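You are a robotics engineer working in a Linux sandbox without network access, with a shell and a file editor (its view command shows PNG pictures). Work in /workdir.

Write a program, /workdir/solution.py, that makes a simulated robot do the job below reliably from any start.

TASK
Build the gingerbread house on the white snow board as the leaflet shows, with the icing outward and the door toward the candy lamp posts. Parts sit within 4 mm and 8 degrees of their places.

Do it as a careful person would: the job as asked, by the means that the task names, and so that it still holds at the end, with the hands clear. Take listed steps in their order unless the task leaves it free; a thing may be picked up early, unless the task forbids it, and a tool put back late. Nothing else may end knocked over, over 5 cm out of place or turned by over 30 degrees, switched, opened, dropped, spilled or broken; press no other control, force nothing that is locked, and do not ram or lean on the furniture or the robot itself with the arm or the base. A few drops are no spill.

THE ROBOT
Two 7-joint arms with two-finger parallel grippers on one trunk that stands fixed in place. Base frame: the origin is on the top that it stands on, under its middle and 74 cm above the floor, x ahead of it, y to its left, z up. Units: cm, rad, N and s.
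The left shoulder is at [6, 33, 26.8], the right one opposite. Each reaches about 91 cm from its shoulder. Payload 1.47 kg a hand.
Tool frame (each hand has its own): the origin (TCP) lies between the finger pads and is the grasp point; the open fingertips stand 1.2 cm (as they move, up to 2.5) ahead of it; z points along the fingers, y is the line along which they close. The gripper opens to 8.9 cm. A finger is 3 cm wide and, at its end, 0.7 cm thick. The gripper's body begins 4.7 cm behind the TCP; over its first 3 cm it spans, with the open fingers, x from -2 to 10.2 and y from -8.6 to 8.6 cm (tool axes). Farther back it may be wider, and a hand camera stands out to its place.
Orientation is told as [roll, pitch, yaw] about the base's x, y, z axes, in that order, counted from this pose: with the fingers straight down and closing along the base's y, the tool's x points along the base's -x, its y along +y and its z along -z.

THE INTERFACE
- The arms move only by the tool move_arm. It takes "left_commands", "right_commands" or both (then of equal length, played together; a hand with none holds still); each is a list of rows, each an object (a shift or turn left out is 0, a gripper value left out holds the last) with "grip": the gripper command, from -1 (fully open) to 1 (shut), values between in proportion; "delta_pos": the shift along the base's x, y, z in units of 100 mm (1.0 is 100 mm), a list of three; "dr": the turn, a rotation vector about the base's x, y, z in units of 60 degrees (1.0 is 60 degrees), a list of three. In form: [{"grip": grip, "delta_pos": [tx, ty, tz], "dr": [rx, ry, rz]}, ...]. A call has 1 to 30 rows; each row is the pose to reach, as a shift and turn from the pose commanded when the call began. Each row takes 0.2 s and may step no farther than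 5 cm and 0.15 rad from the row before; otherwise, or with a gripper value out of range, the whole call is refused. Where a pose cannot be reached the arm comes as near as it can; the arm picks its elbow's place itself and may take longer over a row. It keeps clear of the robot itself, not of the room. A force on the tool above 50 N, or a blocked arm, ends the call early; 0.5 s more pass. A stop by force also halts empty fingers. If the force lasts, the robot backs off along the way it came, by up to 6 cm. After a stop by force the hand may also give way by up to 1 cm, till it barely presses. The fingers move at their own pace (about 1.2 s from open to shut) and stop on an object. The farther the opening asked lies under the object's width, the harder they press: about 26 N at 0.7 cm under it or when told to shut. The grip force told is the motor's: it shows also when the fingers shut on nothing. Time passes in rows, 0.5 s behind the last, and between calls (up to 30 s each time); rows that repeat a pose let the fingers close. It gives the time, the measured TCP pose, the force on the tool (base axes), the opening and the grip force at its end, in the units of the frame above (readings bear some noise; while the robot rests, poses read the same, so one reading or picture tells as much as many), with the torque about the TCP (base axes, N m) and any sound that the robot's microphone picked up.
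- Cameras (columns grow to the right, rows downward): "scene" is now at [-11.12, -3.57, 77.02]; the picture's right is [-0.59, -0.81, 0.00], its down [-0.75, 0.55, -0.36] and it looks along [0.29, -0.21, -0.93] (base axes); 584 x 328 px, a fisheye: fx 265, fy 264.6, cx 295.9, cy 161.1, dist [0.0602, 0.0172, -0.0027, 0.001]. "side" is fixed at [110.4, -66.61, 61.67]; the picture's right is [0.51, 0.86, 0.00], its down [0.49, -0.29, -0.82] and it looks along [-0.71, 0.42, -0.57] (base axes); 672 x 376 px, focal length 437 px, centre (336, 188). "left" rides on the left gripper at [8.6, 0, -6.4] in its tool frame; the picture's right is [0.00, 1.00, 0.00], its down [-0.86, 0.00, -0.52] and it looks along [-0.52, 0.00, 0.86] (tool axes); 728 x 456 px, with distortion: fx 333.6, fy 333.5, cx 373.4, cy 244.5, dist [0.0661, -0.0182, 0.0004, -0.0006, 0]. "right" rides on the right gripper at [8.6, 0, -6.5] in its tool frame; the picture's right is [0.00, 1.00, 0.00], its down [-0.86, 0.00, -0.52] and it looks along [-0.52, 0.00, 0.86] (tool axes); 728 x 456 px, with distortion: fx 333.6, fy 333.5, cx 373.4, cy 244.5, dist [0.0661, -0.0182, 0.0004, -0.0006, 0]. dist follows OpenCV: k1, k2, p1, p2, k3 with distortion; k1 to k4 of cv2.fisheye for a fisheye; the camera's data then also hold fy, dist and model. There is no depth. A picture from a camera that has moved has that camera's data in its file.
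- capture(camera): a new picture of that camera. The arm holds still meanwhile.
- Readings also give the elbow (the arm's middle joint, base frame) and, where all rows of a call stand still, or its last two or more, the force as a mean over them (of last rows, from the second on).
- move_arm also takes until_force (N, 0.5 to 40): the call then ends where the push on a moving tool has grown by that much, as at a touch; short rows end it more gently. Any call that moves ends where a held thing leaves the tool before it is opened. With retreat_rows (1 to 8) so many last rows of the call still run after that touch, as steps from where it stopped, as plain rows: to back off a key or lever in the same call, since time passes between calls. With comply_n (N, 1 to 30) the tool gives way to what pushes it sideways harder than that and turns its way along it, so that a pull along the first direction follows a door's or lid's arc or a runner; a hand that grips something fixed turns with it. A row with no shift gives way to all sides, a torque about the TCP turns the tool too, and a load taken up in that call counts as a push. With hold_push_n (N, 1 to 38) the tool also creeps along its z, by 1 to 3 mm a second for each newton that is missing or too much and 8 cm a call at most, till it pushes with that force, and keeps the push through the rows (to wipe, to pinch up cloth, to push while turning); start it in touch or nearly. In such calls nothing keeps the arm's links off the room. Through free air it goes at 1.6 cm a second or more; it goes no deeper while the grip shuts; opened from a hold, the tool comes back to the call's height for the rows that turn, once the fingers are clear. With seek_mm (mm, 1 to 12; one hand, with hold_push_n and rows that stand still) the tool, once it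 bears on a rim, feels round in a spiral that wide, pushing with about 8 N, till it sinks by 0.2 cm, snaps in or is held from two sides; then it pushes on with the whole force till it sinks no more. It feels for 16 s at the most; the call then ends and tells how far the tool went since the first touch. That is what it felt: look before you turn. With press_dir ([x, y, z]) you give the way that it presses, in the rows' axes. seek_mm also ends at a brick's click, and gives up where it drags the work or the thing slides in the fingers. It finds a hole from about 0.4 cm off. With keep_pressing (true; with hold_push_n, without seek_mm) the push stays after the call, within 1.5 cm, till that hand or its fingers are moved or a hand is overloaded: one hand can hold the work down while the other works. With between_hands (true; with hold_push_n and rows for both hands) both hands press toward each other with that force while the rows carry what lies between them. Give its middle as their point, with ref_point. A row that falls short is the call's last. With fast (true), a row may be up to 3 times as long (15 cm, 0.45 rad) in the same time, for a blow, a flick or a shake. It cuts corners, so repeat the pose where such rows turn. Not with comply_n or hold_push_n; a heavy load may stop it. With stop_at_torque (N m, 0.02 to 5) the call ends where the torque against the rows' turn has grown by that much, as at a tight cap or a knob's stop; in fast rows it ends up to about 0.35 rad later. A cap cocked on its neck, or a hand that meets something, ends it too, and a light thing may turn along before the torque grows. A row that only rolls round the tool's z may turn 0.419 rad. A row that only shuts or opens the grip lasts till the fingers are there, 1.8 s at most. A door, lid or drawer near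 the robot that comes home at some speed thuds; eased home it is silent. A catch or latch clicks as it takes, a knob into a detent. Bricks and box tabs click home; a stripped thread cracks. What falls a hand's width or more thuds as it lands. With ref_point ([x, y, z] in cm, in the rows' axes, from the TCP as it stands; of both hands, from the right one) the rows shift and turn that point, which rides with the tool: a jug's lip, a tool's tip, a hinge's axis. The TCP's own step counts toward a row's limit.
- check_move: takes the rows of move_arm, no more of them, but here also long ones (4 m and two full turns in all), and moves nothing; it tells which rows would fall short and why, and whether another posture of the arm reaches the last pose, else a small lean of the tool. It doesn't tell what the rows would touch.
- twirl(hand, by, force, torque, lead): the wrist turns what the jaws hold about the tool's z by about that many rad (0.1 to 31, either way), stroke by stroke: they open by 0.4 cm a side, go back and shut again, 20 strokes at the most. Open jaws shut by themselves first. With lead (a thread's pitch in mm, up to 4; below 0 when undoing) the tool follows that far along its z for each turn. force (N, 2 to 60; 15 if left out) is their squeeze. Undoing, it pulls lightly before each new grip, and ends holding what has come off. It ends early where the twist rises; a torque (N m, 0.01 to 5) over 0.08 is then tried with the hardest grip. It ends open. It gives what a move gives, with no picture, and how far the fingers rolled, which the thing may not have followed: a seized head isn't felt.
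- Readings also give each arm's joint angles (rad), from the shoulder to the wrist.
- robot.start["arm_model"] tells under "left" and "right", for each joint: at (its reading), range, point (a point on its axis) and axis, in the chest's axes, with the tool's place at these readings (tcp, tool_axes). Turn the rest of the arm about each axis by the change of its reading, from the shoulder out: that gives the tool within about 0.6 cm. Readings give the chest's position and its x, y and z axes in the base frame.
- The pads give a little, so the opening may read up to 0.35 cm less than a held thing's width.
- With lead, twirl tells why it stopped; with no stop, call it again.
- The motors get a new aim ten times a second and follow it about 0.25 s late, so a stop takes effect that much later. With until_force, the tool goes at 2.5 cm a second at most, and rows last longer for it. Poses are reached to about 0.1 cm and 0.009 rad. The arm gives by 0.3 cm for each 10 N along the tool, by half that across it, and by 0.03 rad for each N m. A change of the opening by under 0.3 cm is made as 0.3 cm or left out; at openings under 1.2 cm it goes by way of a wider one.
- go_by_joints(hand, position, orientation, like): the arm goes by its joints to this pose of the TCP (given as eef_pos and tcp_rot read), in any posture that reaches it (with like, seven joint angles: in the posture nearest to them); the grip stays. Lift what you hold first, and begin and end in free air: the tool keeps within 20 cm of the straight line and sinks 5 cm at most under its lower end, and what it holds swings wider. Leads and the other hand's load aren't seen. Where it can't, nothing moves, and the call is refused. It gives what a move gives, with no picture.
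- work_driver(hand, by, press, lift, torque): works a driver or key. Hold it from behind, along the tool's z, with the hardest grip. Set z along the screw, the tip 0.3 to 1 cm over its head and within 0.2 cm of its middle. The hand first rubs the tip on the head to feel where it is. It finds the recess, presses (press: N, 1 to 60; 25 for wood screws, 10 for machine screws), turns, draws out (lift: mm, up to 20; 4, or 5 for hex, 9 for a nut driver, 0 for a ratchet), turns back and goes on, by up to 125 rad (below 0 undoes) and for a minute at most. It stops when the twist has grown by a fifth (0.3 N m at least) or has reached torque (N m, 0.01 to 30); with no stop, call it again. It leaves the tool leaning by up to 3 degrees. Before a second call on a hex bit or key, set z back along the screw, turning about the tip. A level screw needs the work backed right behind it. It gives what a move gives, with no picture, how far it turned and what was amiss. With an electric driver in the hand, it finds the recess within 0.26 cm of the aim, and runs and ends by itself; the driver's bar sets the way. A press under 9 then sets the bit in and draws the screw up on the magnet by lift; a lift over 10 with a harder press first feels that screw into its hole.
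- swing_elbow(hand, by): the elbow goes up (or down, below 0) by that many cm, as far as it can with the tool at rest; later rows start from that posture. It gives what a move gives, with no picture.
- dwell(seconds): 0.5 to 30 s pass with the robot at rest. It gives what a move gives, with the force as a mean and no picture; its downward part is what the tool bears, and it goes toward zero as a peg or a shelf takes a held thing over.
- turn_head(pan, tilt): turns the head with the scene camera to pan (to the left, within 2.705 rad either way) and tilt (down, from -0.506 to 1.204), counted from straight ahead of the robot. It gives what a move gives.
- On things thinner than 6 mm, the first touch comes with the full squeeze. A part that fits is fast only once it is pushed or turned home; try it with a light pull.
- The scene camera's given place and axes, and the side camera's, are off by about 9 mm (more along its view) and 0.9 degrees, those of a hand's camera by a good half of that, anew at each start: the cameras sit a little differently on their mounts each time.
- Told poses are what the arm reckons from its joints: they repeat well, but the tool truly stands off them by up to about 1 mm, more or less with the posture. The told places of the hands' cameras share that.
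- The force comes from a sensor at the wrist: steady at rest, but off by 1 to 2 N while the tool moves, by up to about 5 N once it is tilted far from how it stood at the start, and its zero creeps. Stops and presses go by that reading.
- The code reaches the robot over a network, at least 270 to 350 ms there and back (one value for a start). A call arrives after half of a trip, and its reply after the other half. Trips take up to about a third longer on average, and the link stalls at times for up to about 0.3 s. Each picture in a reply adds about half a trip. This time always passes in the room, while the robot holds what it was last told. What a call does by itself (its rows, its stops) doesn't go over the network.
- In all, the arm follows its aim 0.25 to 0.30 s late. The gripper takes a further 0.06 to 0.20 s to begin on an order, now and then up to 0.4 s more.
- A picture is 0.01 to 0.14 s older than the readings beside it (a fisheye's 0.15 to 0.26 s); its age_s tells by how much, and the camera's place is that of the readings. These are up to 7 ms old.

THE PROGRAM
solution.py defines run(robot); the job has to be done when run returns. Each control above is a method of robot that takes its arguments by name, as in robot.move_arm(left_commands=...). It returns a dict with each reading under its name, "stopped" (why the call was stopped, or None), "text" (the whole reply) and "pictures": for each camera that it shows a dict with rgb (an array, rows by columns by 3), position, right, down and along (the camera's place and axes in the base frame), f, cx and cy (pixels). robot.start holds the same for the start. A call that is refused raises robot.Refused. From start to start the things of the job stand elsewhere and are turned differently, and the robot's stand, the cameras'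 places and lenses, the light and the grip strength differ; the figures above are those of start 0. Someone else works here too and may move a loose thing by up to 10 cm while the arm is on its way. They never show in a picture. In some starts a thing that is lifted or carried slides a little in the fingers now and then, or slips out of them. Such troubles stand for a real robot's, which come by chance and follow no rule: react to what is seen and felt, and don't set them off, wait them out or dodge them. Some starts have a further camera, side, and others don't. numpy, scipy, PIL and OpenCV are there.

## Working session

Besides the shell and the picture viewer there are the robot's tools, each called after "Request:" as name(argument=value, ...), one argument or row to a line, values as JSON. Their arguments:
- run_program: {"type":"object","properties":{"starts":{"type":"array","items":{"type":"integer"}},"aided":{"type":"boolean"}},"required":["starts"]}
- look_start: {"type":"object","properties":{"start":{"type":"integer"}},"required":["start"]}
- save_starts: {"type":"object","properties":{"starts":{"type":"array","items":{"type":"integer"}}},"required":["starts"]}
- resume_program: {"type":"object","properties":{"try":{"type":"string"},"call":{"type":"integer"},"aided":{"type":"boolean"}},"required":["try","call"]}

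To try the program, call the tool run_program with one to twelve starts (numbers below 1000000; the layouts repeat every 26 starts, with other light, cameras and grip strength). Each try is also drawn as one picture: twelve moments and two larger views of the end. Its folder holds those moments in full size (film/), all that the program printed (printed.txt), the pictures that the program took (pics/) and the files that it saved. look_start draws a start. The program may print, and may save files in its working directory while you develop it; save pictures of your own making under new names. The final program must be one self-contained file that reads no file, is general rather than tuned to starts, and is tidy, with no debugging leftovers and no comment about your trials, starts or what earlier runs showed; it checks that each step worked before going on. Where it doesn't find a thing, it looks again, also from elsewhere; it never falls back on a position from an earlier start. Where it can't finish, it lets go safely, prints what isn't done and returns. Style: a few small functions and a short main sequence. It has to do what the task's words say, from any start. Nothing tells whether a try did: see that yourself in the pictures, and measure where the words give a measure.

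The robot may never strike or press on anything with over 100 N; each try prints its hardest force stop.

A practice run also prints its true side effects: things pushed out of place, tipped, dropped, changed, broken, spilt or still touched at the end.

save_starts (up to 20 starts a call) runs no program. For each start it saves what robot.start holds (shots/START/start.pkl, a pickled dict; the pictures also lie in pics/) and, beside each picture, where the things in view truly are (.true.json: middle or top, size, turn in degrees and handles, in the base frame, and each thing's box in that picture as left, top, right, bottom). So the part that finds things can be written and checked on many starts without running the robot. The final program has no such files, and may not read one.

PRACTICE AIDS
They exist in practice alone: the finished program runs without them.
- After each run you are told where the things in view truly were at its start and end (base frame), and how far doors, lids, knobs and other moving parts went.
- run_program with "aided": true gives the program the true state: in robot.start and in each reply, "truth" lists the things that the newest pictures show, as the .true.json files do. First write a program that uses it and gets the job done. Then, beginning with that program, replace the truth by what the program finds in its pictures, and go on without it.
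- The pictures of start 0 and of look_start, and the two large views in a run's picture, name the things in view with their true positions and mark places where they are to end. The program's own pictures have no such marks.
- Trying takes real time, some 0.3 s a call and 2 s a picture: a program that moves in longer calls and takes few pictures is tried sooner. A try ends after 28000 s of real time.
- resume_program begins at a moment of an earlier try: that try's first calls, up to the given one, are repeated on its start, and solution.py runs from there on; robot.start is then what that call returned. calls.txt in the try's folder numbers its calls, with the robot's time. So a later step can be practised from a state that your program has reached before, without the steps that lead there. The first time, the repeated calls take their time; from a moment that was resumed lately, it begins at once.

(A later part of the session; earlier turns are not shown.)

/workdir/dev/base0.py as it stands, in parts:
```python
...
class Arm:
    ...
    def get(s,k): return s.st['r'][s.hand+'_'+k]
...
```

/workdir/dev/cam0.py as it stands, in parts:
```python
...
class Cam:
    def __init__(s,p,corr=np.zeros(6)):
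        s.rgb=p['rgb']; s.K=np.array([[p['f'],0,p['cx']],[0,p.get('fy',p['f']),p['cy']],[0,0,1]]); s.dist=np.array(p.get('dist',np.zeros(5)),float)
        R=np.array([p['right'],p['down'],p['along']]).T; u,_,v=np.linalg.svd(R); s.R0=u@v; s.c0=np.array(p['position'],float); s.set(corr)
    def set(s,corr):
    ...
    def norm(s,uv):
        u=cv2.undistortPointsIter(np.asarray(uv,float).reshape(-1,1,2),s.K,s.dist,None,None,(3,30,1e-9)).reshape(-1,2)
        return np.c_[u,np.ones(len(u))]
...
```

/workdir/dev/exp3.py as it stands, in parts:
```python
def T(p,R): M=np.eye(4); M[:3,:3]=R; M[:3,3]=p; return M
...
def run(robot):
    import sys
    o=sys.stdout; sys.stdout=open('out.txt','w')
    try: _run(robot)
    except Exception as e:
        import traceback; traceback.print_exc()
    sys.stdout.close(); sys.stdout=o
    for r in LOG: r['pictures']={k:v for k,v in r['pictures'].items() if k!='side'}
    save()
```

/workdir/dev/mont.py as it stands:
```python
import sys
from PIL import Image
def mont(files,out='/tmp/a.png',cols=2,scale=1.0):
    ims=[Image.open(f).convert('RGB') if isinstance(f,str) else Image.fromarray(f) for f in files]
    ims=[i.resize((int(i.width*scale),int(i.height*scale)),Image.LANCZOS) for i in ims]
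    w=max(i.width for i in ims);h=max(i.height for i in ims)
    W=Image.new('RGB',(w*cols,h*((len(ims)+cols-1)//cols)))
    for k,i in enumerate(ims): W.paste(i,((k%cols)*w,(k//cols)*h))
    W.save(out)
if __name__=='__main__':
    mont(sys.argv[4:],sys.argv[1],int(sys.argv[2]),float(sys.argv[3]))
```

```bash
mkdir -p /workdir/dev/src; cd /workdir/dev; cat > src/a_geometry.py <<'E'
"""Builds the gingerbread house with the right arm, guided by its hand camera.

Every thing is a union of coloured convex solids. These models are fitted to the edges in the
pictures, and they tell where the hand has room. Poses are 4 x 4 matrices; units are cm and degrees.
"""
import itertools

import cv2
import numpy as np
from numpy.linalg import inv, norm
from scipy.spatial import ConvexHull
from scipy.spatial.transform import Rotation

# ---------------------------------------------------------------- geometry


def move(x=0., y=0., z=0.):
    pose = np.eye(4)
    pose[:3, 3] = x, y, z
    return pose


def turn(x=0., y=0., z=0.):
    pose = np.eye(4)
    pose[:3, :3] = Rotation.from_rotvec([x, y, z], degrees=True).as_matrix()
    return pose


def rotvec(pose):
    return Rotation.from_matrix(pose[:3, :3]).as_rotvec(degrees=True)


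def apply(pose, points):
    return np.asarray(points) @ pose[:3, :3].T + pose[:3, 3]


def unit(vectors):
    return vectors / (norm(vectors, axis=-1, keepdims=True) + 1e-12)


def box(xs, ys, zs):
    """Corners of a box; a single number stands for plus and minus that much."""
    return np.array(list(itertools.product(*[s if np.ndim(s) else (-s, s) for s in (xs, ys, zs)])), float)


def plate(half_outline, ys=(-.35, .35), sides=(-1, 1)):
    """Corners of an upright plate, from its outline (x, z) on one side of the middle."""
    return np.array([(s * x, y, z) for x, z in half_outline for s in sides for y in ys], float)


def rod(profile, x=0., y=0., facets=12):
    """Corners of an upright round thing, from its profile (radius, z)."""
    angles = (np.arange(facets) + .5) * 2 * np.pi / facets
    return np.array([(x + r * np.cos(a), y + r * np.sin(a), z) for r, z in profile for a in angles])


class Shape:
    """A union of convex solids, each given as (colour, corners)."""

    def __init__(self, *solids):
        planes, edges = [], []
        for _, corners in solids:
            hull = ConvexHull(corners)
            planes.append(np.unique(hull.equations.round(4) + 0., axis=0))
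            for i, k in np.argwhere(hull.neighbors > np.arange(len(hull.neighbors))[:, None]):
                normals = hull.equations[[i, hull.neighbors[i, k]], :3]
                if normals[0] @ normals[1] < .999:
                    a, b = corners[np.delete(hull.simplices[i], k)]
                    count = int(1 + 3 * norm(b - a) ** .6)
                    edges += [(a + (b - a) * (j + .5) / count, unit(b - a), *normals) for j in range(count)]
        self.planes = np.vstack(planes).astype(np.float32)
        self.firsts = np.cumsum([0] + [len(p) for p in planes[:-1]])
        self.colours = np.array([colour for colour, _ in solids])
        self.edges = np.array(edges)
        corners = np.vstack([corners for _, corners in solids])
        self.middle = (corners.min(0) + corners.max(0)) / 2
        self.radius = norm(corners - self.middle, axis=1).max()

    def cast(self, origin, rays):
        """Distance, colour and normal of the first face that each ray meets."""
        slope = self.planes[:, :3] @ rays.T.astype(np.float32) + np.float32(1e-9)
        depth = -(self.planes @ np.float32([*origin, 1]))[:, None] / slope
        front = np.where(slope < 0, depth, -np.inf)
        enter = np.maximum.reduceat(front, self.firsts)
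        leave = np.minimum.reduceat(np.where(slope > 0, depth, np.inf), self.firsts)
        enter[(enter > leave) | (enter < 0)] = np.inf
        first = enter.min(0)
        return first, self.colours[enter.argmin(0)], self.planes[(front == first).argmax(0), :3]

    def distance(self, points):
        """About how far each point lies outside the shape (below 0 inside)."""
        heights = self.planes[:, :3] @ points.T.astype(np.float32) + self.planes[:, 3:]
        return np.maximum.reduceat(heights, self.firsts).min(0)


E
cat > src/b_models.py <<'E'
# ---------------------------------------------------------------- the things

ANY, WHITE, DARK, GINGER, WOOD, BLUE, RED, YELLOW, GREEN, GRIPPER = 0, *(1 << n for n in range(9))
HSV_RANGES = {  # hue in degrees, saturation and value from 0 to 1
    WHITE: ((0, 360), (0, .25), (.33, 1)),
    DARK: ((0, 360), (0, 1), (0, .36)),
    GINGER: ((6, 28), (.36, .92), (.1, 1)),
    WOOD: ((27, 48), (.25, .68), (.2, 1)),
    BLUE: ((190, 230), (.25, 1), (.08, 1)),
    RED: ((-25, 7), (.4, 1), (.12, 1)),
    YELLOW: ((36, 62), (.66, 1), (.25, 1)),
    GREEN: ((85, 175), (.3, 1), (.08, 1)),
}
FACE = (-.38, 0)  # icing lies on a wall's -y side
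GABLE = [(GINGER, box(5.5, .35, (0, 4))), (GINGER, plate([(5.5, 4), (6.9, 5.2), (0, 11)]))] + [
    (GINGER, plate([(6.9, 5.2), (7.7, 6.1), (7.35, 6.4), (6.55, 5.5)], sides=[s])) for s in (-1, 1)]
WINDOW_GABLE = Shape(*GABLE, (YELLOW | WHITE, box(1.8, FACE, (3.2, 7))))
DOOR_GABLE = Shape(*GABLE, (RED | WHITE, plate([(1.6, .6), (1.6, 4.3), (1.15, 5.45), (0, 5.9)], FACE)))
SIDE_WALL = Shape((GINGER, box(5, .35, (0, 6.3))),
                  *[(YELLOW | WHITE, box((s * .9, s * 3.7), FACE, (2.2, 5))) for s in (-1, 1)])
FIR = Shape((GINGER, box(.9, .35, (0, 1.6))), (GINGER, plate([(2.6, 1.6), (1.3, 3.3)])),
            (GINGER, plate([(1.9, 3.3), (.85, 4.8)])), (GINGER, plate([(1.3, 4.8), (0, 6.8)])),
            *[(GREEN, plate(tier, (-.37, .37))) for tier in
              ([(2.1, 1.85), (.9, 3.5)], [(1.45, 3.5), (.45, 5)], [(.9, 5), (0, 6.4)])])
ROOF = Shape((GINGER, box(4.15, 6.8, (0, .7))), (RED, rod([(1.1, .7), (1.1, 2), (.6, 2.5)], facets=8)),
             *[(YELLOW, rod([(.42, .7), (.3, 1)], 0, y, 6)) for y in (-4.3, 4.3)])
STICK = Shape((RED | WHITE, apply(turn(x=90), rod([(.61, -6.5), (.61, 6.5)]))))
LAMP = Shape((GREEN | WHITE, rod([(.43, 0), (.43, 3.8)])), (YELLOW, rod([(.8, 3.8), (.8, 5), (.4, 5.5)])))
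SOCKETS, SLOT = [(2.8, -7.8), (-2.8, -7.8)], (7.7, -7.1)
BOARD = Shape(
    (WHITE, box(11.5, 10.5, (.9, 1.2))), (ANY, box(11.5, 10.5, (0, .9))),
    (DARK, box(5.6, (-3.35, 8.35), (1.2, 1.21))), (WHITE, box(4.72, (-2.47, 7.47), (1.2, 2.4))),
    *[(WHITE, box((s * 5.6, s * 6.25), (-3.95, 8.95), (1.2, 2.4))) for s in (-1, 1)],
    *[(WHITE, box(6.25, ys, (1.2, 2.4))) for ys in ((-3.95, -3.35), (8.35, 8.95))],
    *[(GINGER, rod([(.56, 1.2), (.56, 1.22)], *at)) for at in ((0, -5.3), (.2, -7), (-.2, -8.7))],
    *[(WHITE, rod([(1.1, 1.2), (1.1, 2.4)], *at)) for at in SOCKETS],
    *[(DARK, rod([(.52, 2.3), (.52, 2.41)], *at)) for at in SOCKETS],
    (WHITE, box(1.65, .98, (1.2, 2.4)) + (*SLOT, 0)), (DARK, box(1.1, .43, (2.3, 2.41)) + (*SLOT, 0)))
RACK_SLOTS = (11.2, 5.6, 0, -5.6, -11.2)
RACK = Shape((WOOD, box(8.5, 13.75, (0, .99))), (BLUE, box(8, 13.25, (.9, 1))),
             *[(WOOD, box(4 if y > -9 else 1.6, (y + s * .42, y + s * 1), (1, 2)))
               for y in RACK_SLOTS for s in (-1, 1)],
             *[(WOOD, rod([(1.1, 1), (1.1, 2.4)], x, -11.8, 8)) for x in (-6.6, 6.6)])
TRAY = Shape((WOOD, box(8.5, 14.25, (0, .99))), (BLUE, box(8, 13.75, (.9, 1))),
             *[(WOOD, box((x - .4, x + .4), (-12.6, -9.8), (1, 1.7))) for x in (-4, 4)])


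def hand_solids(width):
    """The gripper in its tool frame, opened to this width."""
    gap, tip = width / 2, np.sqrt(30.25 - (width / 2 - .9) ** 2) - 3
    solids = [np.vstack([box(2.2, 5.2, (-4.7, -6)), box(3.6, 4.8, (-15, -16))]),
              box(3.7, 3.7, (-16, -30)), box((7.5, 10.8), 1.3, (-6.4, -9.7))]
    for s in (-1, 1):
        solids += [box(1.5, (s * gap, s * (gap + .65)), (tip - 1, tip)),
                   box(1.5, (s * gap, s * (gap + 1.3)), (tip - 7, tip - 1)),
                   np.array([(x, s * (gap + y), tip - z) for x in (-.6, .6)
                             for y, z in ((1.3, 4.1), (5.1, 6.3), (4.6, 8), (1.3, 6))])]
    return [(GRIPPER, corners) for corners in solids]


class Thing:
    def __init__(self, name, shape, pose=None):
        self.name, self.shape, self.pose = name, shape, pose

    def middle(self):
        return apply(self.pose, self.shape.middle)


E
cat > src/c_vision.py <<'E'
# ---------------------------------------------------------------- vision

SIDE = 2.5  # the colours of an edge are read this many pixels to either side of it


def colour_classes(rgb):
    hue, saturation, value = cv2.split(cv2.cvtColor(np.clip(rgb, 0, 1), cv2.COLOR_RGB2HSV))
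    classes = np.zeros(hue.shape, np.uint8)
    for colour, (h, s, v) in HSV_RANGES.items():
        classes[((hue - h[0]) % 360 <= h[1] - h[0]) & (s[0] <= saturation) & (saturation <= s[1])
                & (v[0] <= value) & (value <= v[1])] |= colour
    return classes


class View:
    """A picture of the hand camera; mount is that camera's offset from its told place."""

    def __init__(self, picture, hand, mount, gains):
        self.rgb = cv2.GaussianBlur(np.float32(picture["rgb"] * gains / 255), (0, 0), .7)
        self.classes = colour_classes(self.rgb)
        self.lens = np.array([[picture["f"], 0, picture["cx"]], [0, picture["fy"], picture["cy"]], [0, 0, 1]])
        self.dist = np.array(picture["dist"], float)
        self.told = move(*picture["position"])
        axes = np.transpose([picture["right"], picture["down"], picture["along"]])
        self.told[:3, :3] = Rotation.from_matrix(axes).as_matrix()
        self.pose, self.hand = self.told @ mount, hand

    def project(self, points, pose=None):
        x, y, z = apply(inv(self.pose if pose is None else pose), points).T
        z = np.maximum(z, .4 * np.hypot(x, y) + 1e-6)
        x, y, (k1, k2, p1, p2) = x / z, y / z, self.dist[:4]
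        r = x * x + y * y
        gain = 1 + k1 * r + k2 * r * r + 2 * p1 * y + 2 * p2 * x
        return np.transpose([x * gain + p2 * r, y * gain + p1 * r]) * self.lens.diagonal()[:2] + self.lens[:2, 2]

    def rays(self, pixels):
        flat = cv2.undistortPoints(np.float64(pixels).reshape(-1, 1, 2), self.lens, self.dist)[:, 0]
        return unit(np.c_[flat, np.ones(len(flat))]) @ self.pose[:3, :3].T

    def on_level(self, pixels, z):
        """Where the pixels' rays meet the height z."""
        rays, eye = self.rays(pixels), self.pose[:3, 3]
        return eye + rays * ((z - eye[2]) / np.minimum(rays[:, 2:], -1e-3))

    def shows(self, pixels, margin=5):
        return ((pixels > margin) & (pixels < np.array(self.classes.shape[::-1]) - 1 - margin)).all(-1)

    def expect(self, pixels, things):
        """Distance, colour and normal of what the things would show at these pixels."""
        rays, eye = self.rays(pixels), self.pose[:3, 3]
        depth, colour, normal = np.full(len(rays), np.inf), np.zeros(len(rays), int), np.zeros(rays.shape)
        for thing in (self.hand, *things):
            near = np.flatnonzero(norm(np.cross(thing.middle() - eye, rays), axis=1) < thing.shape.radius)
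            if len(near):
                d, c, n = thing.shape.cast(apply(inv(thing.pose), eye), rays[near] @ thing.pose[:3, :3])
                first = d < depth[near]
                near = near[first]
                depth[near], colour[near], normal[near] = d[first], c[first], n[first] @ thing.pose[:3, :3].T
        return depth, colour, normal

    def edges(self, thing, others):
        """Points on the thing's edges that should show: place, pixel, normal, the two sides' colours."""
        eye, edges = self.pose[:3, 3], thing.shape.edges
        facing = np.einsum("nkj,nj->nk", edges[:, 2:], apply(inv(thing.pose), eye) - edges[:, 0]) > 0
        sharp = (edges[:, 2] * edges[:, 3]).sum(1) < .6
        edges = edges[(facing.sum(1) == 1) | (facing.all(1) & sharp)]
        edges = edges[self.shows(self.project(apply(thing.pose, edges[:, 0])))]
        if not len(edges):
            return None
        points = apply(thing.pose, edges[:, 0])
        pixels = self.project(points)
        across = unit(self.project(apply(thing.pose, edges[:, 0] + .01 * edges[:, 1])) - pixels)[:, ::-1] * (1, -1)
        probes = np.vstack([pixels - SIDE * across, pixels + SIDE * across, pixels])
        depth, colour, normal = (np.split(a, 3) for a in self.expect(probes, [thing, *others]))
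        crease = (colour[0] == GINGER) & ((normal[0] * normal[1]).sum(1) < .8)
        keep = ((colour[0] != colour[1]) | crease) & (depth[2] > norm(points - eye, axis=1) - .03)
        keep &= (colour[0] != GRIPPER) & (colour[1] != GRIPPER)
        return [a[keep] for a in (edges[:, 0], pixels, across, colour[0], colour[1])] if keep.any() else None

    def match(self, pixels, across, before, after, reach):
        """How far across each expected edge a real one with the right colours lies (nan for none)."""
        steps = np.arange(-reach - 1., reach + 2)

        def sample(image, shift, how):
            at = np.float32(pixels[:, None] + across[:, None] * (steps + shift)[:, None])
            return cv2.remap(image, at, None, how, borderMode=cv2.BORDER_REPLICATE)

        def fits(shift, own, other):
            seen = sample(self.classes, shift, cv2.INTER_NEAREST)
            return np.where(own[:, None] == ANY, seen & other[:, None] == 0, seen & own[:, None] > 0)

        contrast = norm(sample(self.rgb, .7, cv2.INTER_LINEAR) - sample(self.rgb, -.7, cv2.INTER_LINEAR), axis=2)
        left, mid, right = contrast[:, :-2], contrast[:, 1:-1], contrast[:, 2:]
        good = (mid > left) & (mid >= right) & (mid > .025)
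        good &= (fits(-SIDE, before, after) & fits(SIDE, after, before))[:, 1:-1]
        offsets = steps[1:-1] + (right - left) / np.maximum(4 * mid - 2 * left - 2 * right, 1e-6)
        merit = np.where(good, np.minimum(mid, .15) / (1 + (2 * offsets / reach) ** 2), 0)
        return np.where(good.any(1), offsets[np.arange(len(pixels)), merit.argmax(1)], np.nan)


def nudge(x):
    return move(*x[:3]) @ turn(*x[3:6])


def fit(thing, views, others, spread, reaches=(12, 6, 3), mount_spread=(0,) * 6):
    """Moves the thing until its edges lie on the pictures'; gives the share and number that do.

    spread tells how far it may be off along and about its own axes, mount_spread the same for the camera.
    """
    spread = np.array([*spread, *mount_spread], float)
    free, total = np.diag(spread)[spread > 0], 0
    pivot = move(*thing.shape.middle)
    for reach in reaches:
        found = [(view, edges) for view in views if (edges := view.edges(thing, others))]
        if not found:
            return 0., 0
        misses = np.concatenate([view.match(*edges[1:], reach) for view, edges in found])

        def shifts(x):
            pose = thing.pose @ pivot @ nudge(x) @ inv(pivot)
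            return np.concatenate([((view.project(apply(pose, e[0]), view.pose @ nudge(x[6:])) - e[1]) * e[2]).sum(1)
                                   for view, e in found])

        ok = ~np.isnan(misses)
        slopes, misses = np.transpose([shifts(x * 1e-3) * 1e3 for x in free])[ok], misses[ok]
        step = np.zeros(len(free))
        for scale in np.geomspace(reach, max(reach / 6, .6), 6):
            weighted = slopes.T / (1 + ((misses - slopes @ step) / scale) ** 2) ** 2 / (2 * scale) ** 2
            step = np.linalg.solve(weighted @ slopes + np.eye(len(free)), weighted @ misses - total)
        total, x = total + step, step @ free
        thing.pose = thing.pose @ pivot @ nudge(x) @ inv(pivot)
        for view in views if any(mount_spread) else ():
            view.pose = view.pose @ nudge(x[6:])
    hits = int((abs(misses - slopes @ step) < 1.5).sum())
    return hits / len(ok), hits


E
cat > tl.py <<'E'
import glob,pickle,time,os
exec(''.join(open(f).read() for f in sorted(glob.glob('/workdir/dev/src/*.py'))))
np.set_printoptions(precision=2,suppress=True,linewidth=170)
from mont import mont
def truthpose(t):
    n=t['name']; c=np.array(t['centre']); T=move(*c)@turn(z=t['yaw'])
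    for k,s in (('snow',BOARD),('window',WINDOW_GABLE),('door',DOOR_GABLE),('side',SIDE_WALL),('roof board',TRAY),('roof',ROOF),('stick',STICK),('lamp',LAMP),('fir',FIR),('rack',RACK)):
        if k in n: return Thing(n,s,T@move(0,0,-(s.middle[2] if s is not TRAY else 1.05)))
CAM=np.eye(4); CAM[:3,:3]=Rotation.from_matrix(np.transpose([[0,1,0],[-.856,0,-.517],[-.517,0,.856]])).as_matrix(); CAM[:3,3]=8.6,0,-6.5
def mkview(r,mount=np.eye(4),gains=np.ones(3),w=None):
    v=View(r['pictures']['right'],None,mount,gains)
    v.hand=Thing('hand',Shape(*[s for i,s in enumerate(hand_solids(w or r.get('w',8.9))) if i!=2]),v.told@inv(CAM)); return v
def overlay(v,things,only=None,scale=2,reach=3):
    im=cv2.resize((np.clip(v.rgb,0,1)*255).astype(np.uint8),None,fx=scale,fy=scale,interpolation=cv2.INTER_CUBIC)
    for t in only or things:
        e=v.edges(t,[o for o in things if o is not t])
        if not e: continue
        m=v.match(*e[1:],reach)
        for p,a,d in zip(e[1],e[2],m):
            q=(p+.5)*scale-.5; col=(255,0,255) if np.isnan(d) else (0,255,0) if abs(d)<1.5 else (0,255,255)
            cv2.circle(im,tuple(np.int32(q*16)),20,col,-1,cv2.LINE_AA,4)
    return im
def load(f): return [r for r in pickle.load(open(f,'rb')) if 'right' in r['pictures']]
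def truths(L):
    d={}
    for r in L:
        for t in r['truth']: d[t['name'],tuple(np.round(t['centre']))]=t
    return [x for x in map(truthpose,d.values()) if x]
E
cat > t1.py <<'E'
from tl import *
for f in sorted(glob.glob('../runs/009*/log.pkl')):
    L=load(f)[:11]; T=truths(L); V=[mkview(r) for r in L[:7]]
    b=[t for t in T if t.shape is BOARD][0]; p0=b.pose.copy(); t0=time.time()
    q=fit(b,V,[],(1,1,0,0,0,3),(16,10,6,3,3),(1,)*6); m=inv(V[0].told)@V[0].pose
    print(f[8:20],np.round(q,2),m[:3,3],rotvec(m),(inv(p0)@b.pose)[:3,3],rotvec(inv(p0)@b.pose)[2].round(2),round(time.time()-t0,2))
    if 'start0' in f:
        print(np.load('corr0.npy')*[1,1,1,57.3,57.3,57.3]); V=[mkview(r,m) for r in L]
        mont([overlay(V[i],T) for i in (4,7)],'/tmp/a.png',1)
E
python3 t1.py
```

```text
009_start0/l [   0.78 1737.  ] [ 0.27  0.01 -0.54] [-0.26  0.3   0.21] [ 0.    0.08 -0.  ] 0.31 0.25
[ 0.47  0.07 -0.41 -0.17 -0.06  0.2 ]
009_start209 [   0.83 1848.  ] [-0.18 -0.15  0.19] [-0.56  0.32 -0.03] [0.03 0.05 0.  ] 0.11 0.23
009_start215 [   0.82 1967.  ] [-0.52 -0.39 -0.82] [ 0.15  0.26 -0.04] [-0.01 -0.05  0.  ] 0.49 0.24
009_start216 [   0.8 1773. ] [-0.19 -0.18  0.52] [-0.91 -0.34  0.35] [ 0.05 -0.13  0.  ] -0.22 0.23
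009_start218 [   0.82 1814.  ] [0.2  0.2  0.08] [-0.42  0.24  0.09] [-0.03 -0.07  0.  ] -0.02 0.24
009_start221 [   0.82 2030.  ] [0.07 0.35 0.22] [-0.23  0.57  0.16] [-0.02 -0.1   0.  ] 0.01 0.24
009_start223 [   0.82 1969.  ] [-0.06  0.28  0.06] [-1.31  0.44  0.37] [ 0.   -0.07  0.  ] 0.49 0.22
009_start226 [   0.83 1948.  ] [-0.13 -0.32  0.45] [-0.28  0.04  0.19] [ 0.02 -0.08  0.  ] 0.36 0.25
009_start227 [   0.82 1687.  ] [-0.18 -0.15 -0.5 ] [0.25 0.3  0.1 ] [-0.06 -0.18  0.  ] -0.14 0.24
009_start229 [   0.85 1709.  ] [ 0.28  0.65 -0.59] [-0.01 -0.21 -0.1 ] [-0.18  0.04  0.  ] -0.0 0.22
```

View /tmp/a.png

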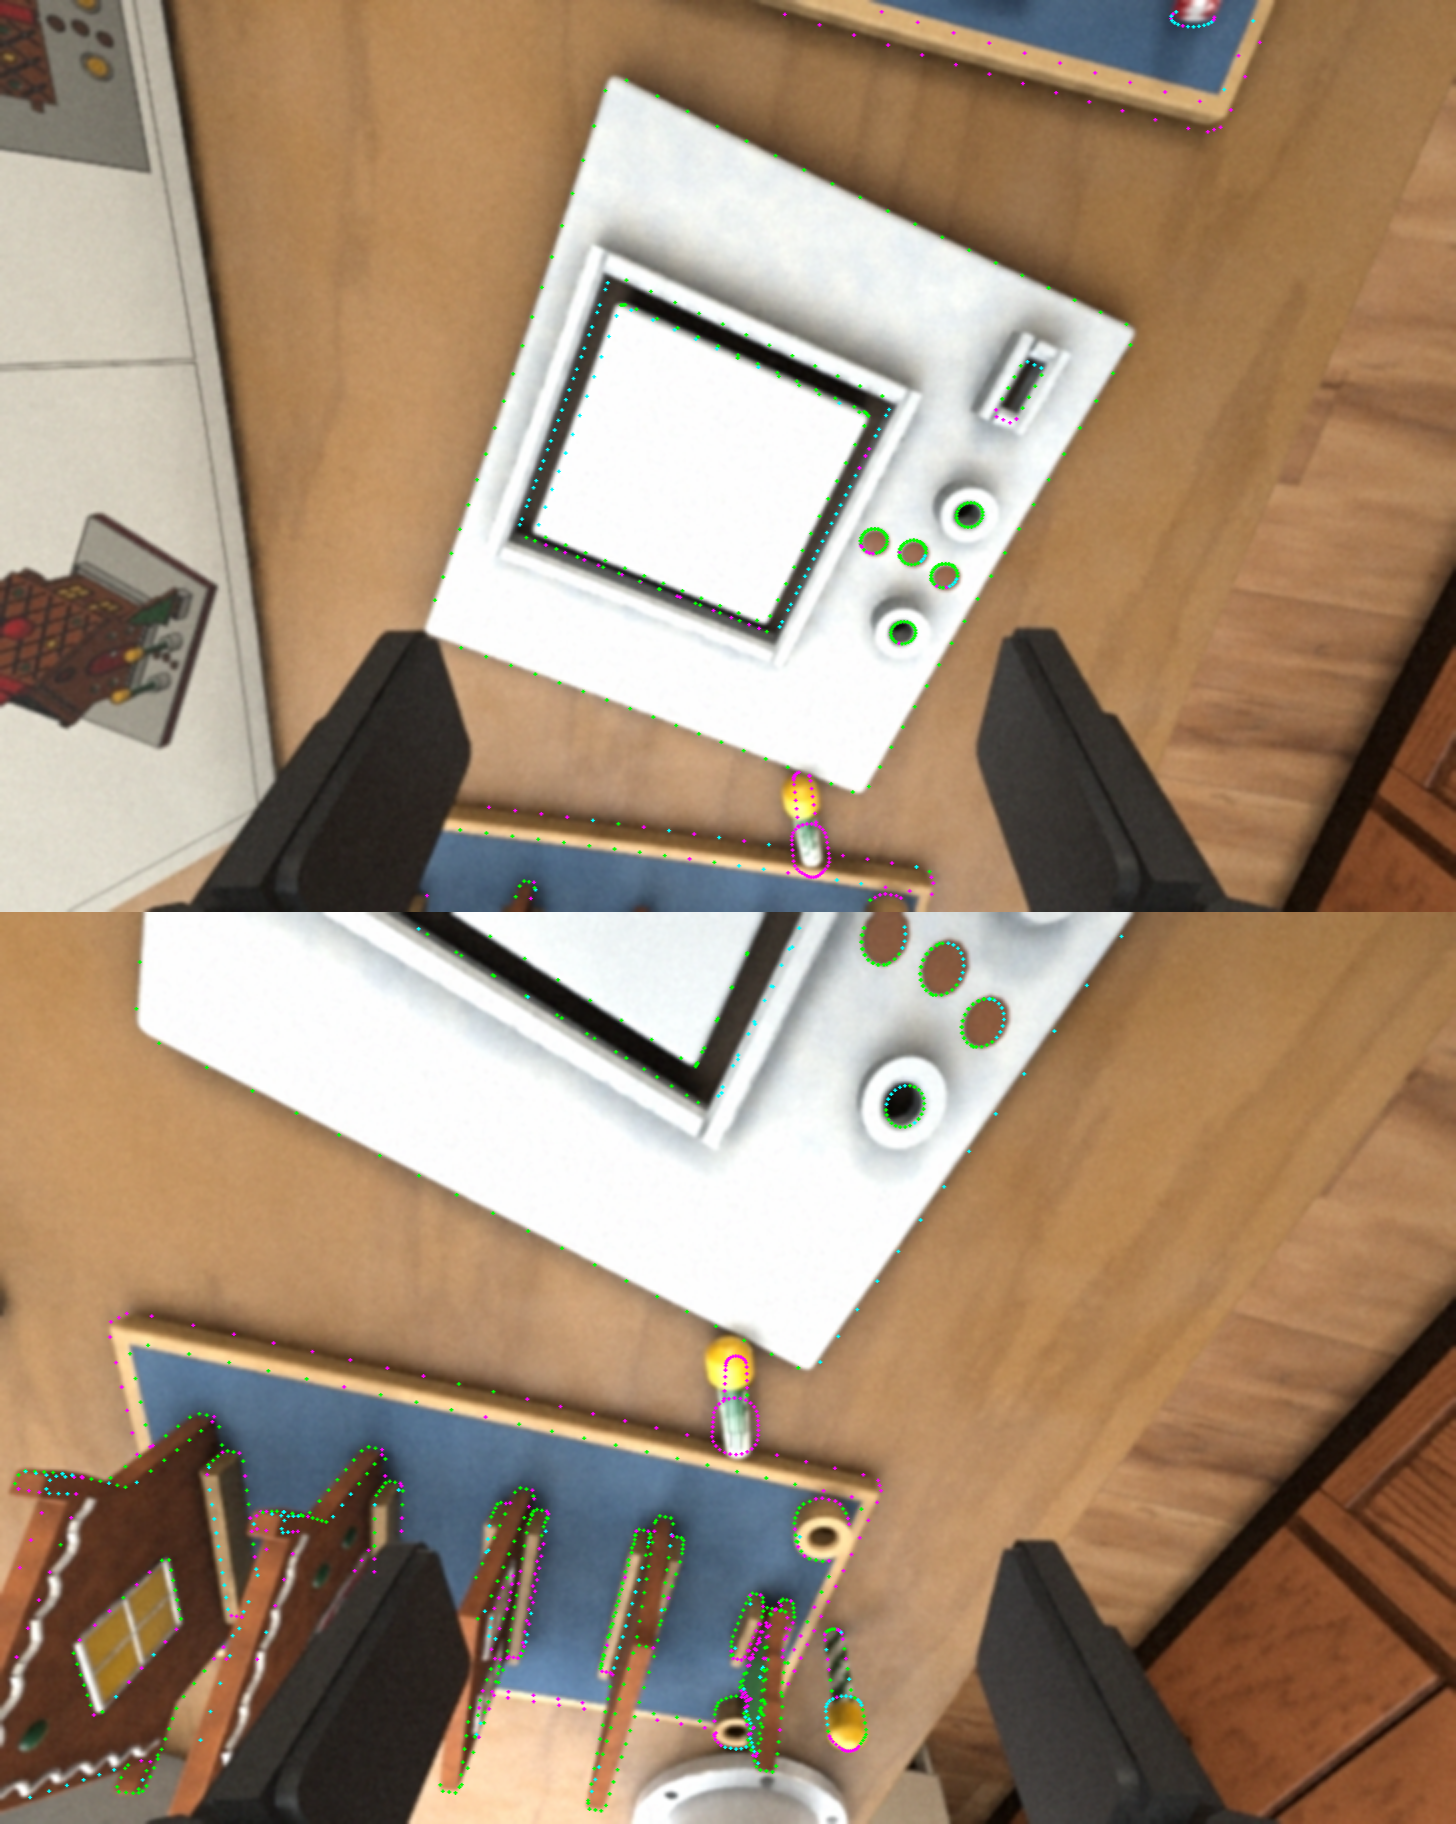

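```bash
cd /workdir/dev; python3 - <<'E'
from tl import *
L=load('../runs/007_start100/log.pkl'); K=load('../runs/009_start215/log.pkl'); K2=load('../runs/009_start223/log.pkl')
def crop(r,x,y,w=182,h=114,s=4): return cv2.resize(r['pictures']['right']['rgb'][y:y+h,x:x+w],None,fx=s,fy=s,interpolation=cv2.INTER_CUBIC)
mont([crop(L[7],520,70),crop(L[37],100,10,273,171,2.667),crop(L[3],0,100),crop(L[21],290,20),crop(K[7],270,180),crop(K2[9],270,180)],'/tmp/a.png',2)
E
```

```text
(no output)
```

View /tmp/a.png

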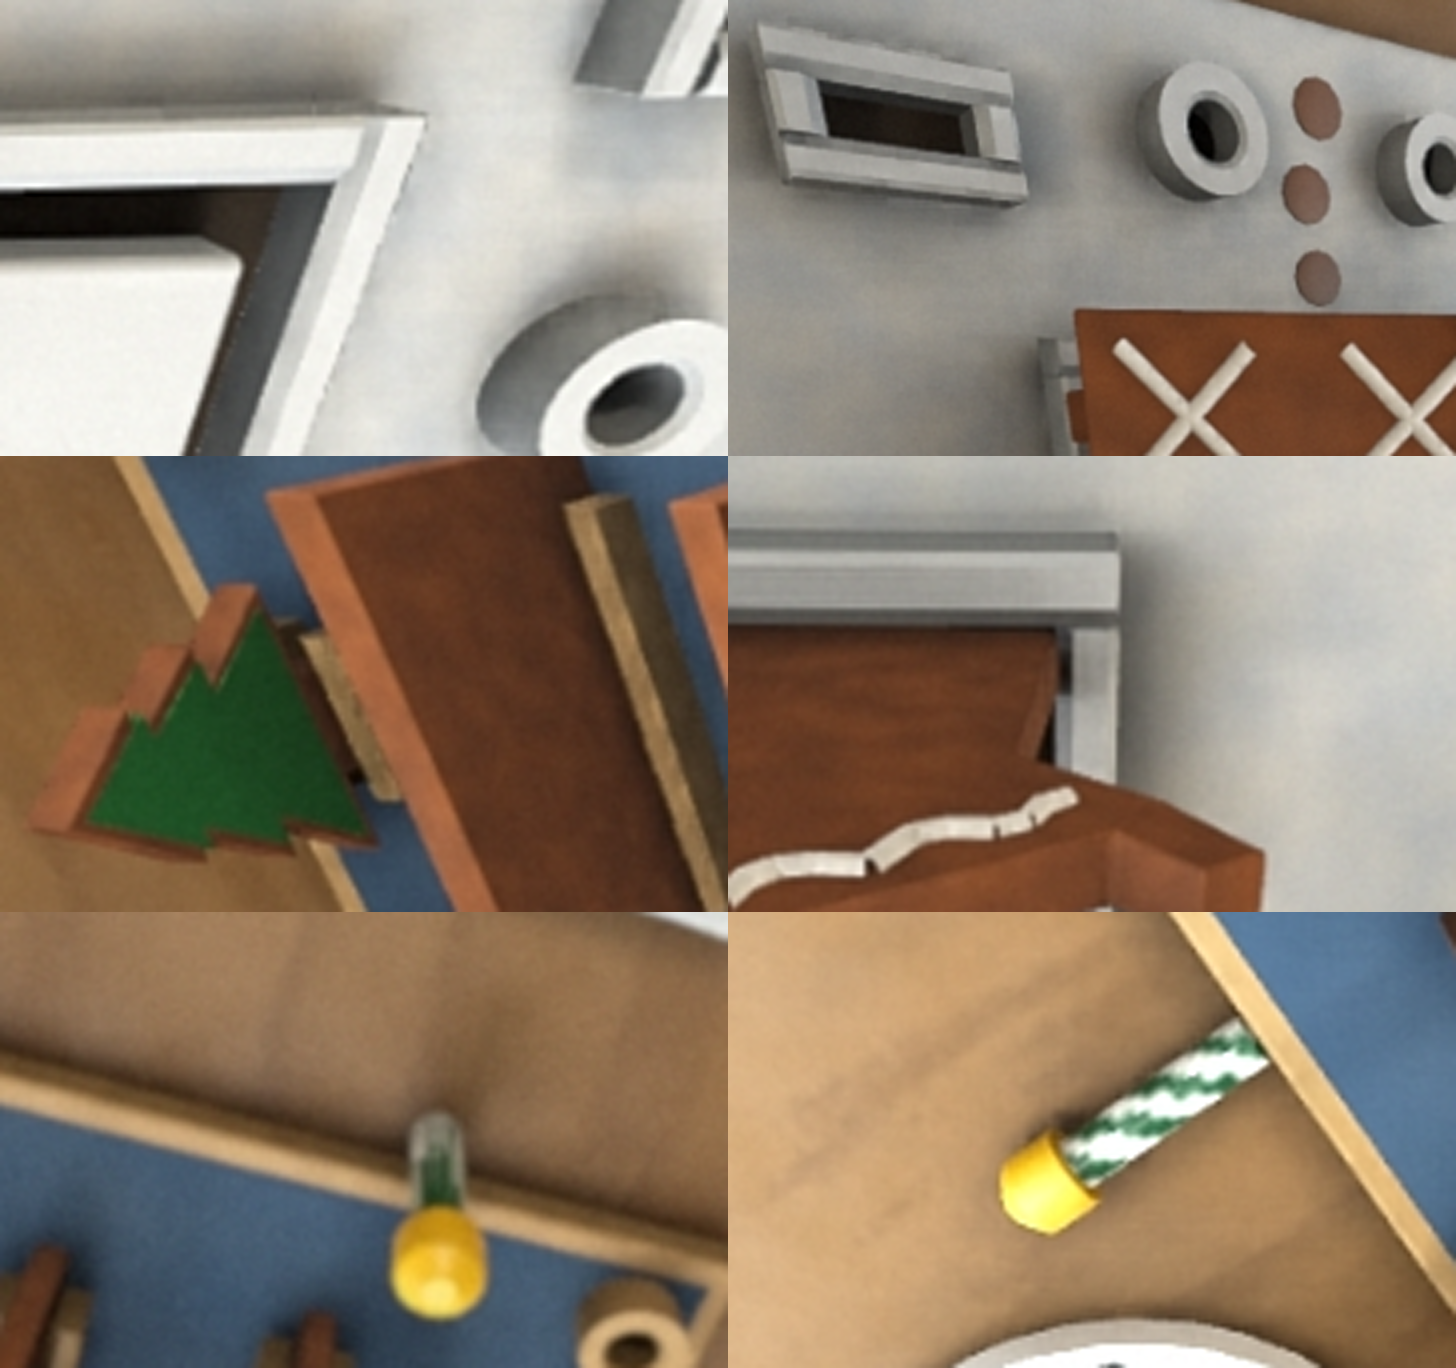

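```bash
cd /workdir/dev; cat > dims.py <<'E'
from tl import *
def sample_map(solids):
    out=[]; off=0
    for _,corners in solids:
        hull=ConvexHull(corners)
        for i,k in np.argwhere(hull.neighbors>np.arange(len(hull.neighbors))[:,None]):
            n=hull.equations[[i,hull.neighbors[i,k]],:3]
            if n[0]@n[1]<.999:
                ia,ib=np.delete(hull.simplices[i],k); c=int(1+3*norm(corners[ib]-corners[ia])**.6)
                out+=[(ia+off,ib+off,(j+.5)/c) for j in range(c)]
        off+=len(corners)
    return np.array(out)
def solve(build,P,groups,spread,mount_spread=(0,)*6,iters=4,reach=(5,4,3,3),prior=.3):
    """groups: list of (thing, views, others)"""
    names=list(P)
    for it in range(iters):
        sol=build(P); sh=Shape(*sol); sm=sample_map(sol); ia,ib,t=sm[:,0].astype(int),sm[:,1].astype(int),sm[:,2:]
        def pts(P): c=np.vstack([c for _,c in build(P)]); return c[ia]*(1-t)+c[ib]*t
        p0=pts(P); dP=[(pts({**P,n:P[n]+1e-3})-p0) for n in names]; key={tuple(p):i for i,p in enumerate(sh.edges[:,0])}
        H=np.eye(len(names))/prior**2; g=np.zeros(len(names)); sh_=[]
        sp=np.array([*spread,*mount_spread],float); free=np.diag(sp)[sp>0]; pivot=move(*sh.middle)
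        for th,V,others in groups:
            th.shape=sh; q=fit(th,V,others,spread,(reach[it],3),mount_spread); sh_.append(q[0]); A=[];B=[];r=[]
            for v in V:
                e=v.edges(th,others)
                if not e: continue
                m=v.match(*e[1:],reach[it]); ok=~np.isnan(m); idx=[key[tuple(p)] for p in e[0]]
                f=lambda X,x:((v.project(apply(th.pose@pivot@nudge(x)@inv(pivot),X),v.pose@nudge(x[6:]))-e[1])*e[2]).sum(1)[ok]*1e3
                A.append(np.transpose([f(e[0]+d[idx],np.zeros(12)) for d in dP])); B.append(np.transpose([f(e[0],x*1e-3) for x in free])); r.append(m[ok])
            if not A: continue
            A,B,r=map(np.concatenate,(A,B,r)); w=1/(1+(r/(reach[it]*.5))**2)**2/4
            BB=B.T*w@B+np.eye(len(free)); AB=A.T*w@B; K=AB@inv(BB)
            H+=A.T*w@A-K@AB.T; g+=A.T*w@r-K@(B.T*w@r)
        d=np.linalg.solve(H,g); P={n:P[n]+x for n,x in zip(names,d)}
        print(it,np.mean(sh_).round(3),np.abs(d).max().round(3))
    print({n:(round(P[n],3),round(s,3)) for n,s in zip(names,np.sqrt(np.diag(inv(H))))}.__repr__().replace('np.float64','').replace('((','(').replace('), (',', ').replace('))',')'))
    return P
E
cat > t2.py <<'E'
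from dims import *
def bar(xs,ys,z,c=.2):
    return np.vstack([box(xs,ys,(1.2,z)),box((min(xs)+c,max(xs)-c),(min(ys)+c,max(ys)-c),(z+c-.01,z+c))])
def build(P):
    p=type('P',(),P); z=p.z
    return [(WHITE,box(p.X,p.Y,(p.zb,p.Z))),(ANY,box(p.X,p.Y,(0,p.zb))),(DARK,box(p.gx,(p.gy0,p.gy1),(1.2,z))),
     (WHITE,bar((-p.bx,p.bx),(p.by0,p.by1),p.zi)),
     *[(WHITE,bar((s*p.gx,s*6.4),(-4.1,9.1),z)) for s in (-1,1)],(WHITE,bar((-6.4,6.4),(-4.1,p.gy0),z)),(WHITE,bar((-6.4,6.4),(p.gy1,9.1),z)),
     *[(GINGER,rod([(p.rd,1.1),(p.rd,p.zd)],*at)) for at in ((p.x1,p.y1),(p.x2,p.y2),(p.x3,p.y3))],
     *[(WHITE,rod([(1.1,1.2),(1.1,p.zs-.01)],s*p.sx,p.sy)) for s in (-1,1)],*[(DARK,rod([(p.rs,2),(p.rs,p.zs)],s*p.sx,p.sy)) for s in (-1,1)],
     (WHITE,box(1.7,1.1,(1.2,p.zf-.01))+(p.fx,p.fy,0)),(DARK,box(p.fw,p.fh,(2,p.zf))+(p.fx,p.fy,0))]
P=dict(X=11.5,Y=10.5,zb=.9,Z=1.2,z=2.2,zi=2.3,gx=5.6,gy0=-3.4,gy1=8.4,bx=4.72,by0=-2.5,by1=7.5,rd=.56,zd=1.22,x1=0,y1=-5.3,x2=.2,y2=-7,x3=-.2,y3=-8.7,zs=2.25,sx=2.8,sy=-7.8,rs=.5,zf=2.2,fx=7.7,fy=-7.1,fw=1,fh=.43)
G=[]
for f in sorted(glob.glob('../runs/009*/log.pkl')):
    L=load(f)[:11]; T=truths(L); V=[mkview(r) for r in L[:9]]; b=[t for t in T if t.shape is BOARD][0]
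    fit(b,V,[],(1,1,0,0,0,3),(16,10,6),(1,)*6); G.append((b,V,[]))
L=load('../runs/004_start0/log.pkl'); T=truths(L); V=[mkview(r) for r in L[6:11]]; b=[t for t in T if t.shape is BOARD][0]
fit(b,V,[],(1,1,0,0,0,3),(16,10,6),(1,)*6); G.append((b,V,[]))
P=solve(build,P,G,(1,1,0,0,0,3),(1,)*6,iters=6,reach=(5,4,3,3,3,3))
for b,V,_ in G: m=inv(V[0].told)@V[0].pose; print(m[:3,3],rotvec(m),b.pose[:2,3])
mont([overlay(V[i],[b]) for i in (1,3)],'/tmp/a.png',1)
E
python3 t2.py
```

```text
0 0.815 0.203
1 0.931 0.058
2 0.93 0.019
3 0.93 0.021
4 0.931 0.025
5 0.932 0.029
{'X': (11.486, 0.003), 'Y': (10.47, 0.004), 'zb': (0.717, 0.024), 'Z': (0.939, 0.013), 'z': (2.089, 0.013), 'zi': (2.213, 0.018), 'gx': (5.517, 0.003), 'gy0': (-3.32, 0.005), 'gy1': (8.336, 0.006), 'bx': (4.757, 0.006), 'by0': (-2.538, 0.01), 'by1': (7.556, 0.01), 'rd': (0.588, 0.002), 'zd': (1.141, 0.012), 'x1': (0.009, 0.006), 'y1': (-5.397, 0.006), 'x2': (0.212, 0.006), 'y2': (-7.101, 0.006), 'x3': (-0.189, 0.006), 'y3': (-8.803, 0.006), 'zs': (2.211, 0.014), 'sx': (2.801, 0.004), 'sy': (-7.789, 0.006), 'rs': (0.531, 0.003), 'zf': (2.09, 0.025), 'fx': (8.001, 0.012), 'fy': (-7.195, 0.009), 'fw': (1.01, 0.012), 'fh': (0.374, 0.007)}
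[ 0.38 -0.02 -0.36] [-0.23  0.11  0.14] [ 50.22 -19.69]
[-0.15 -0.22  0.35] [-0.57  0.23 -0.07] [ 50.24 -21.11]
[-0.42 -0.33 -0.64] [ 0.34  0.1  -0.11] [ 50.39 -18.72]
[-0.16 -0.19  0.71] [-0.78 -0.39  0.32] [ 47.93 -19.2 ]
[0.23 0.26 0.26] [-0.19  0.18  0.04] [ 49.86 -20.22]
[0.18 0.33 0.4 ] [-0.15  0.39  0.11] [ 47.77 -17.47]
[-0.03  0.3   0.25] [-1.17  0.39  0.31] [ 49.32 -17.24]
[-0.1  -0.27  0.62] [-0.06 -0.03  0.09] [ 47.82 -19.94]
[-0.15 -0.19 -0.31] [0.3  0.22 0.08] [ 47.65 -23.92]
[ 0.17  0.42 -0.48] [-0.33 -0.03 -0.14] [ 48.53 -24.84]
[ 0.44 -0.03 -0.31] [-0.26  0.02  0.24] [ 50.2  -19.71]
```

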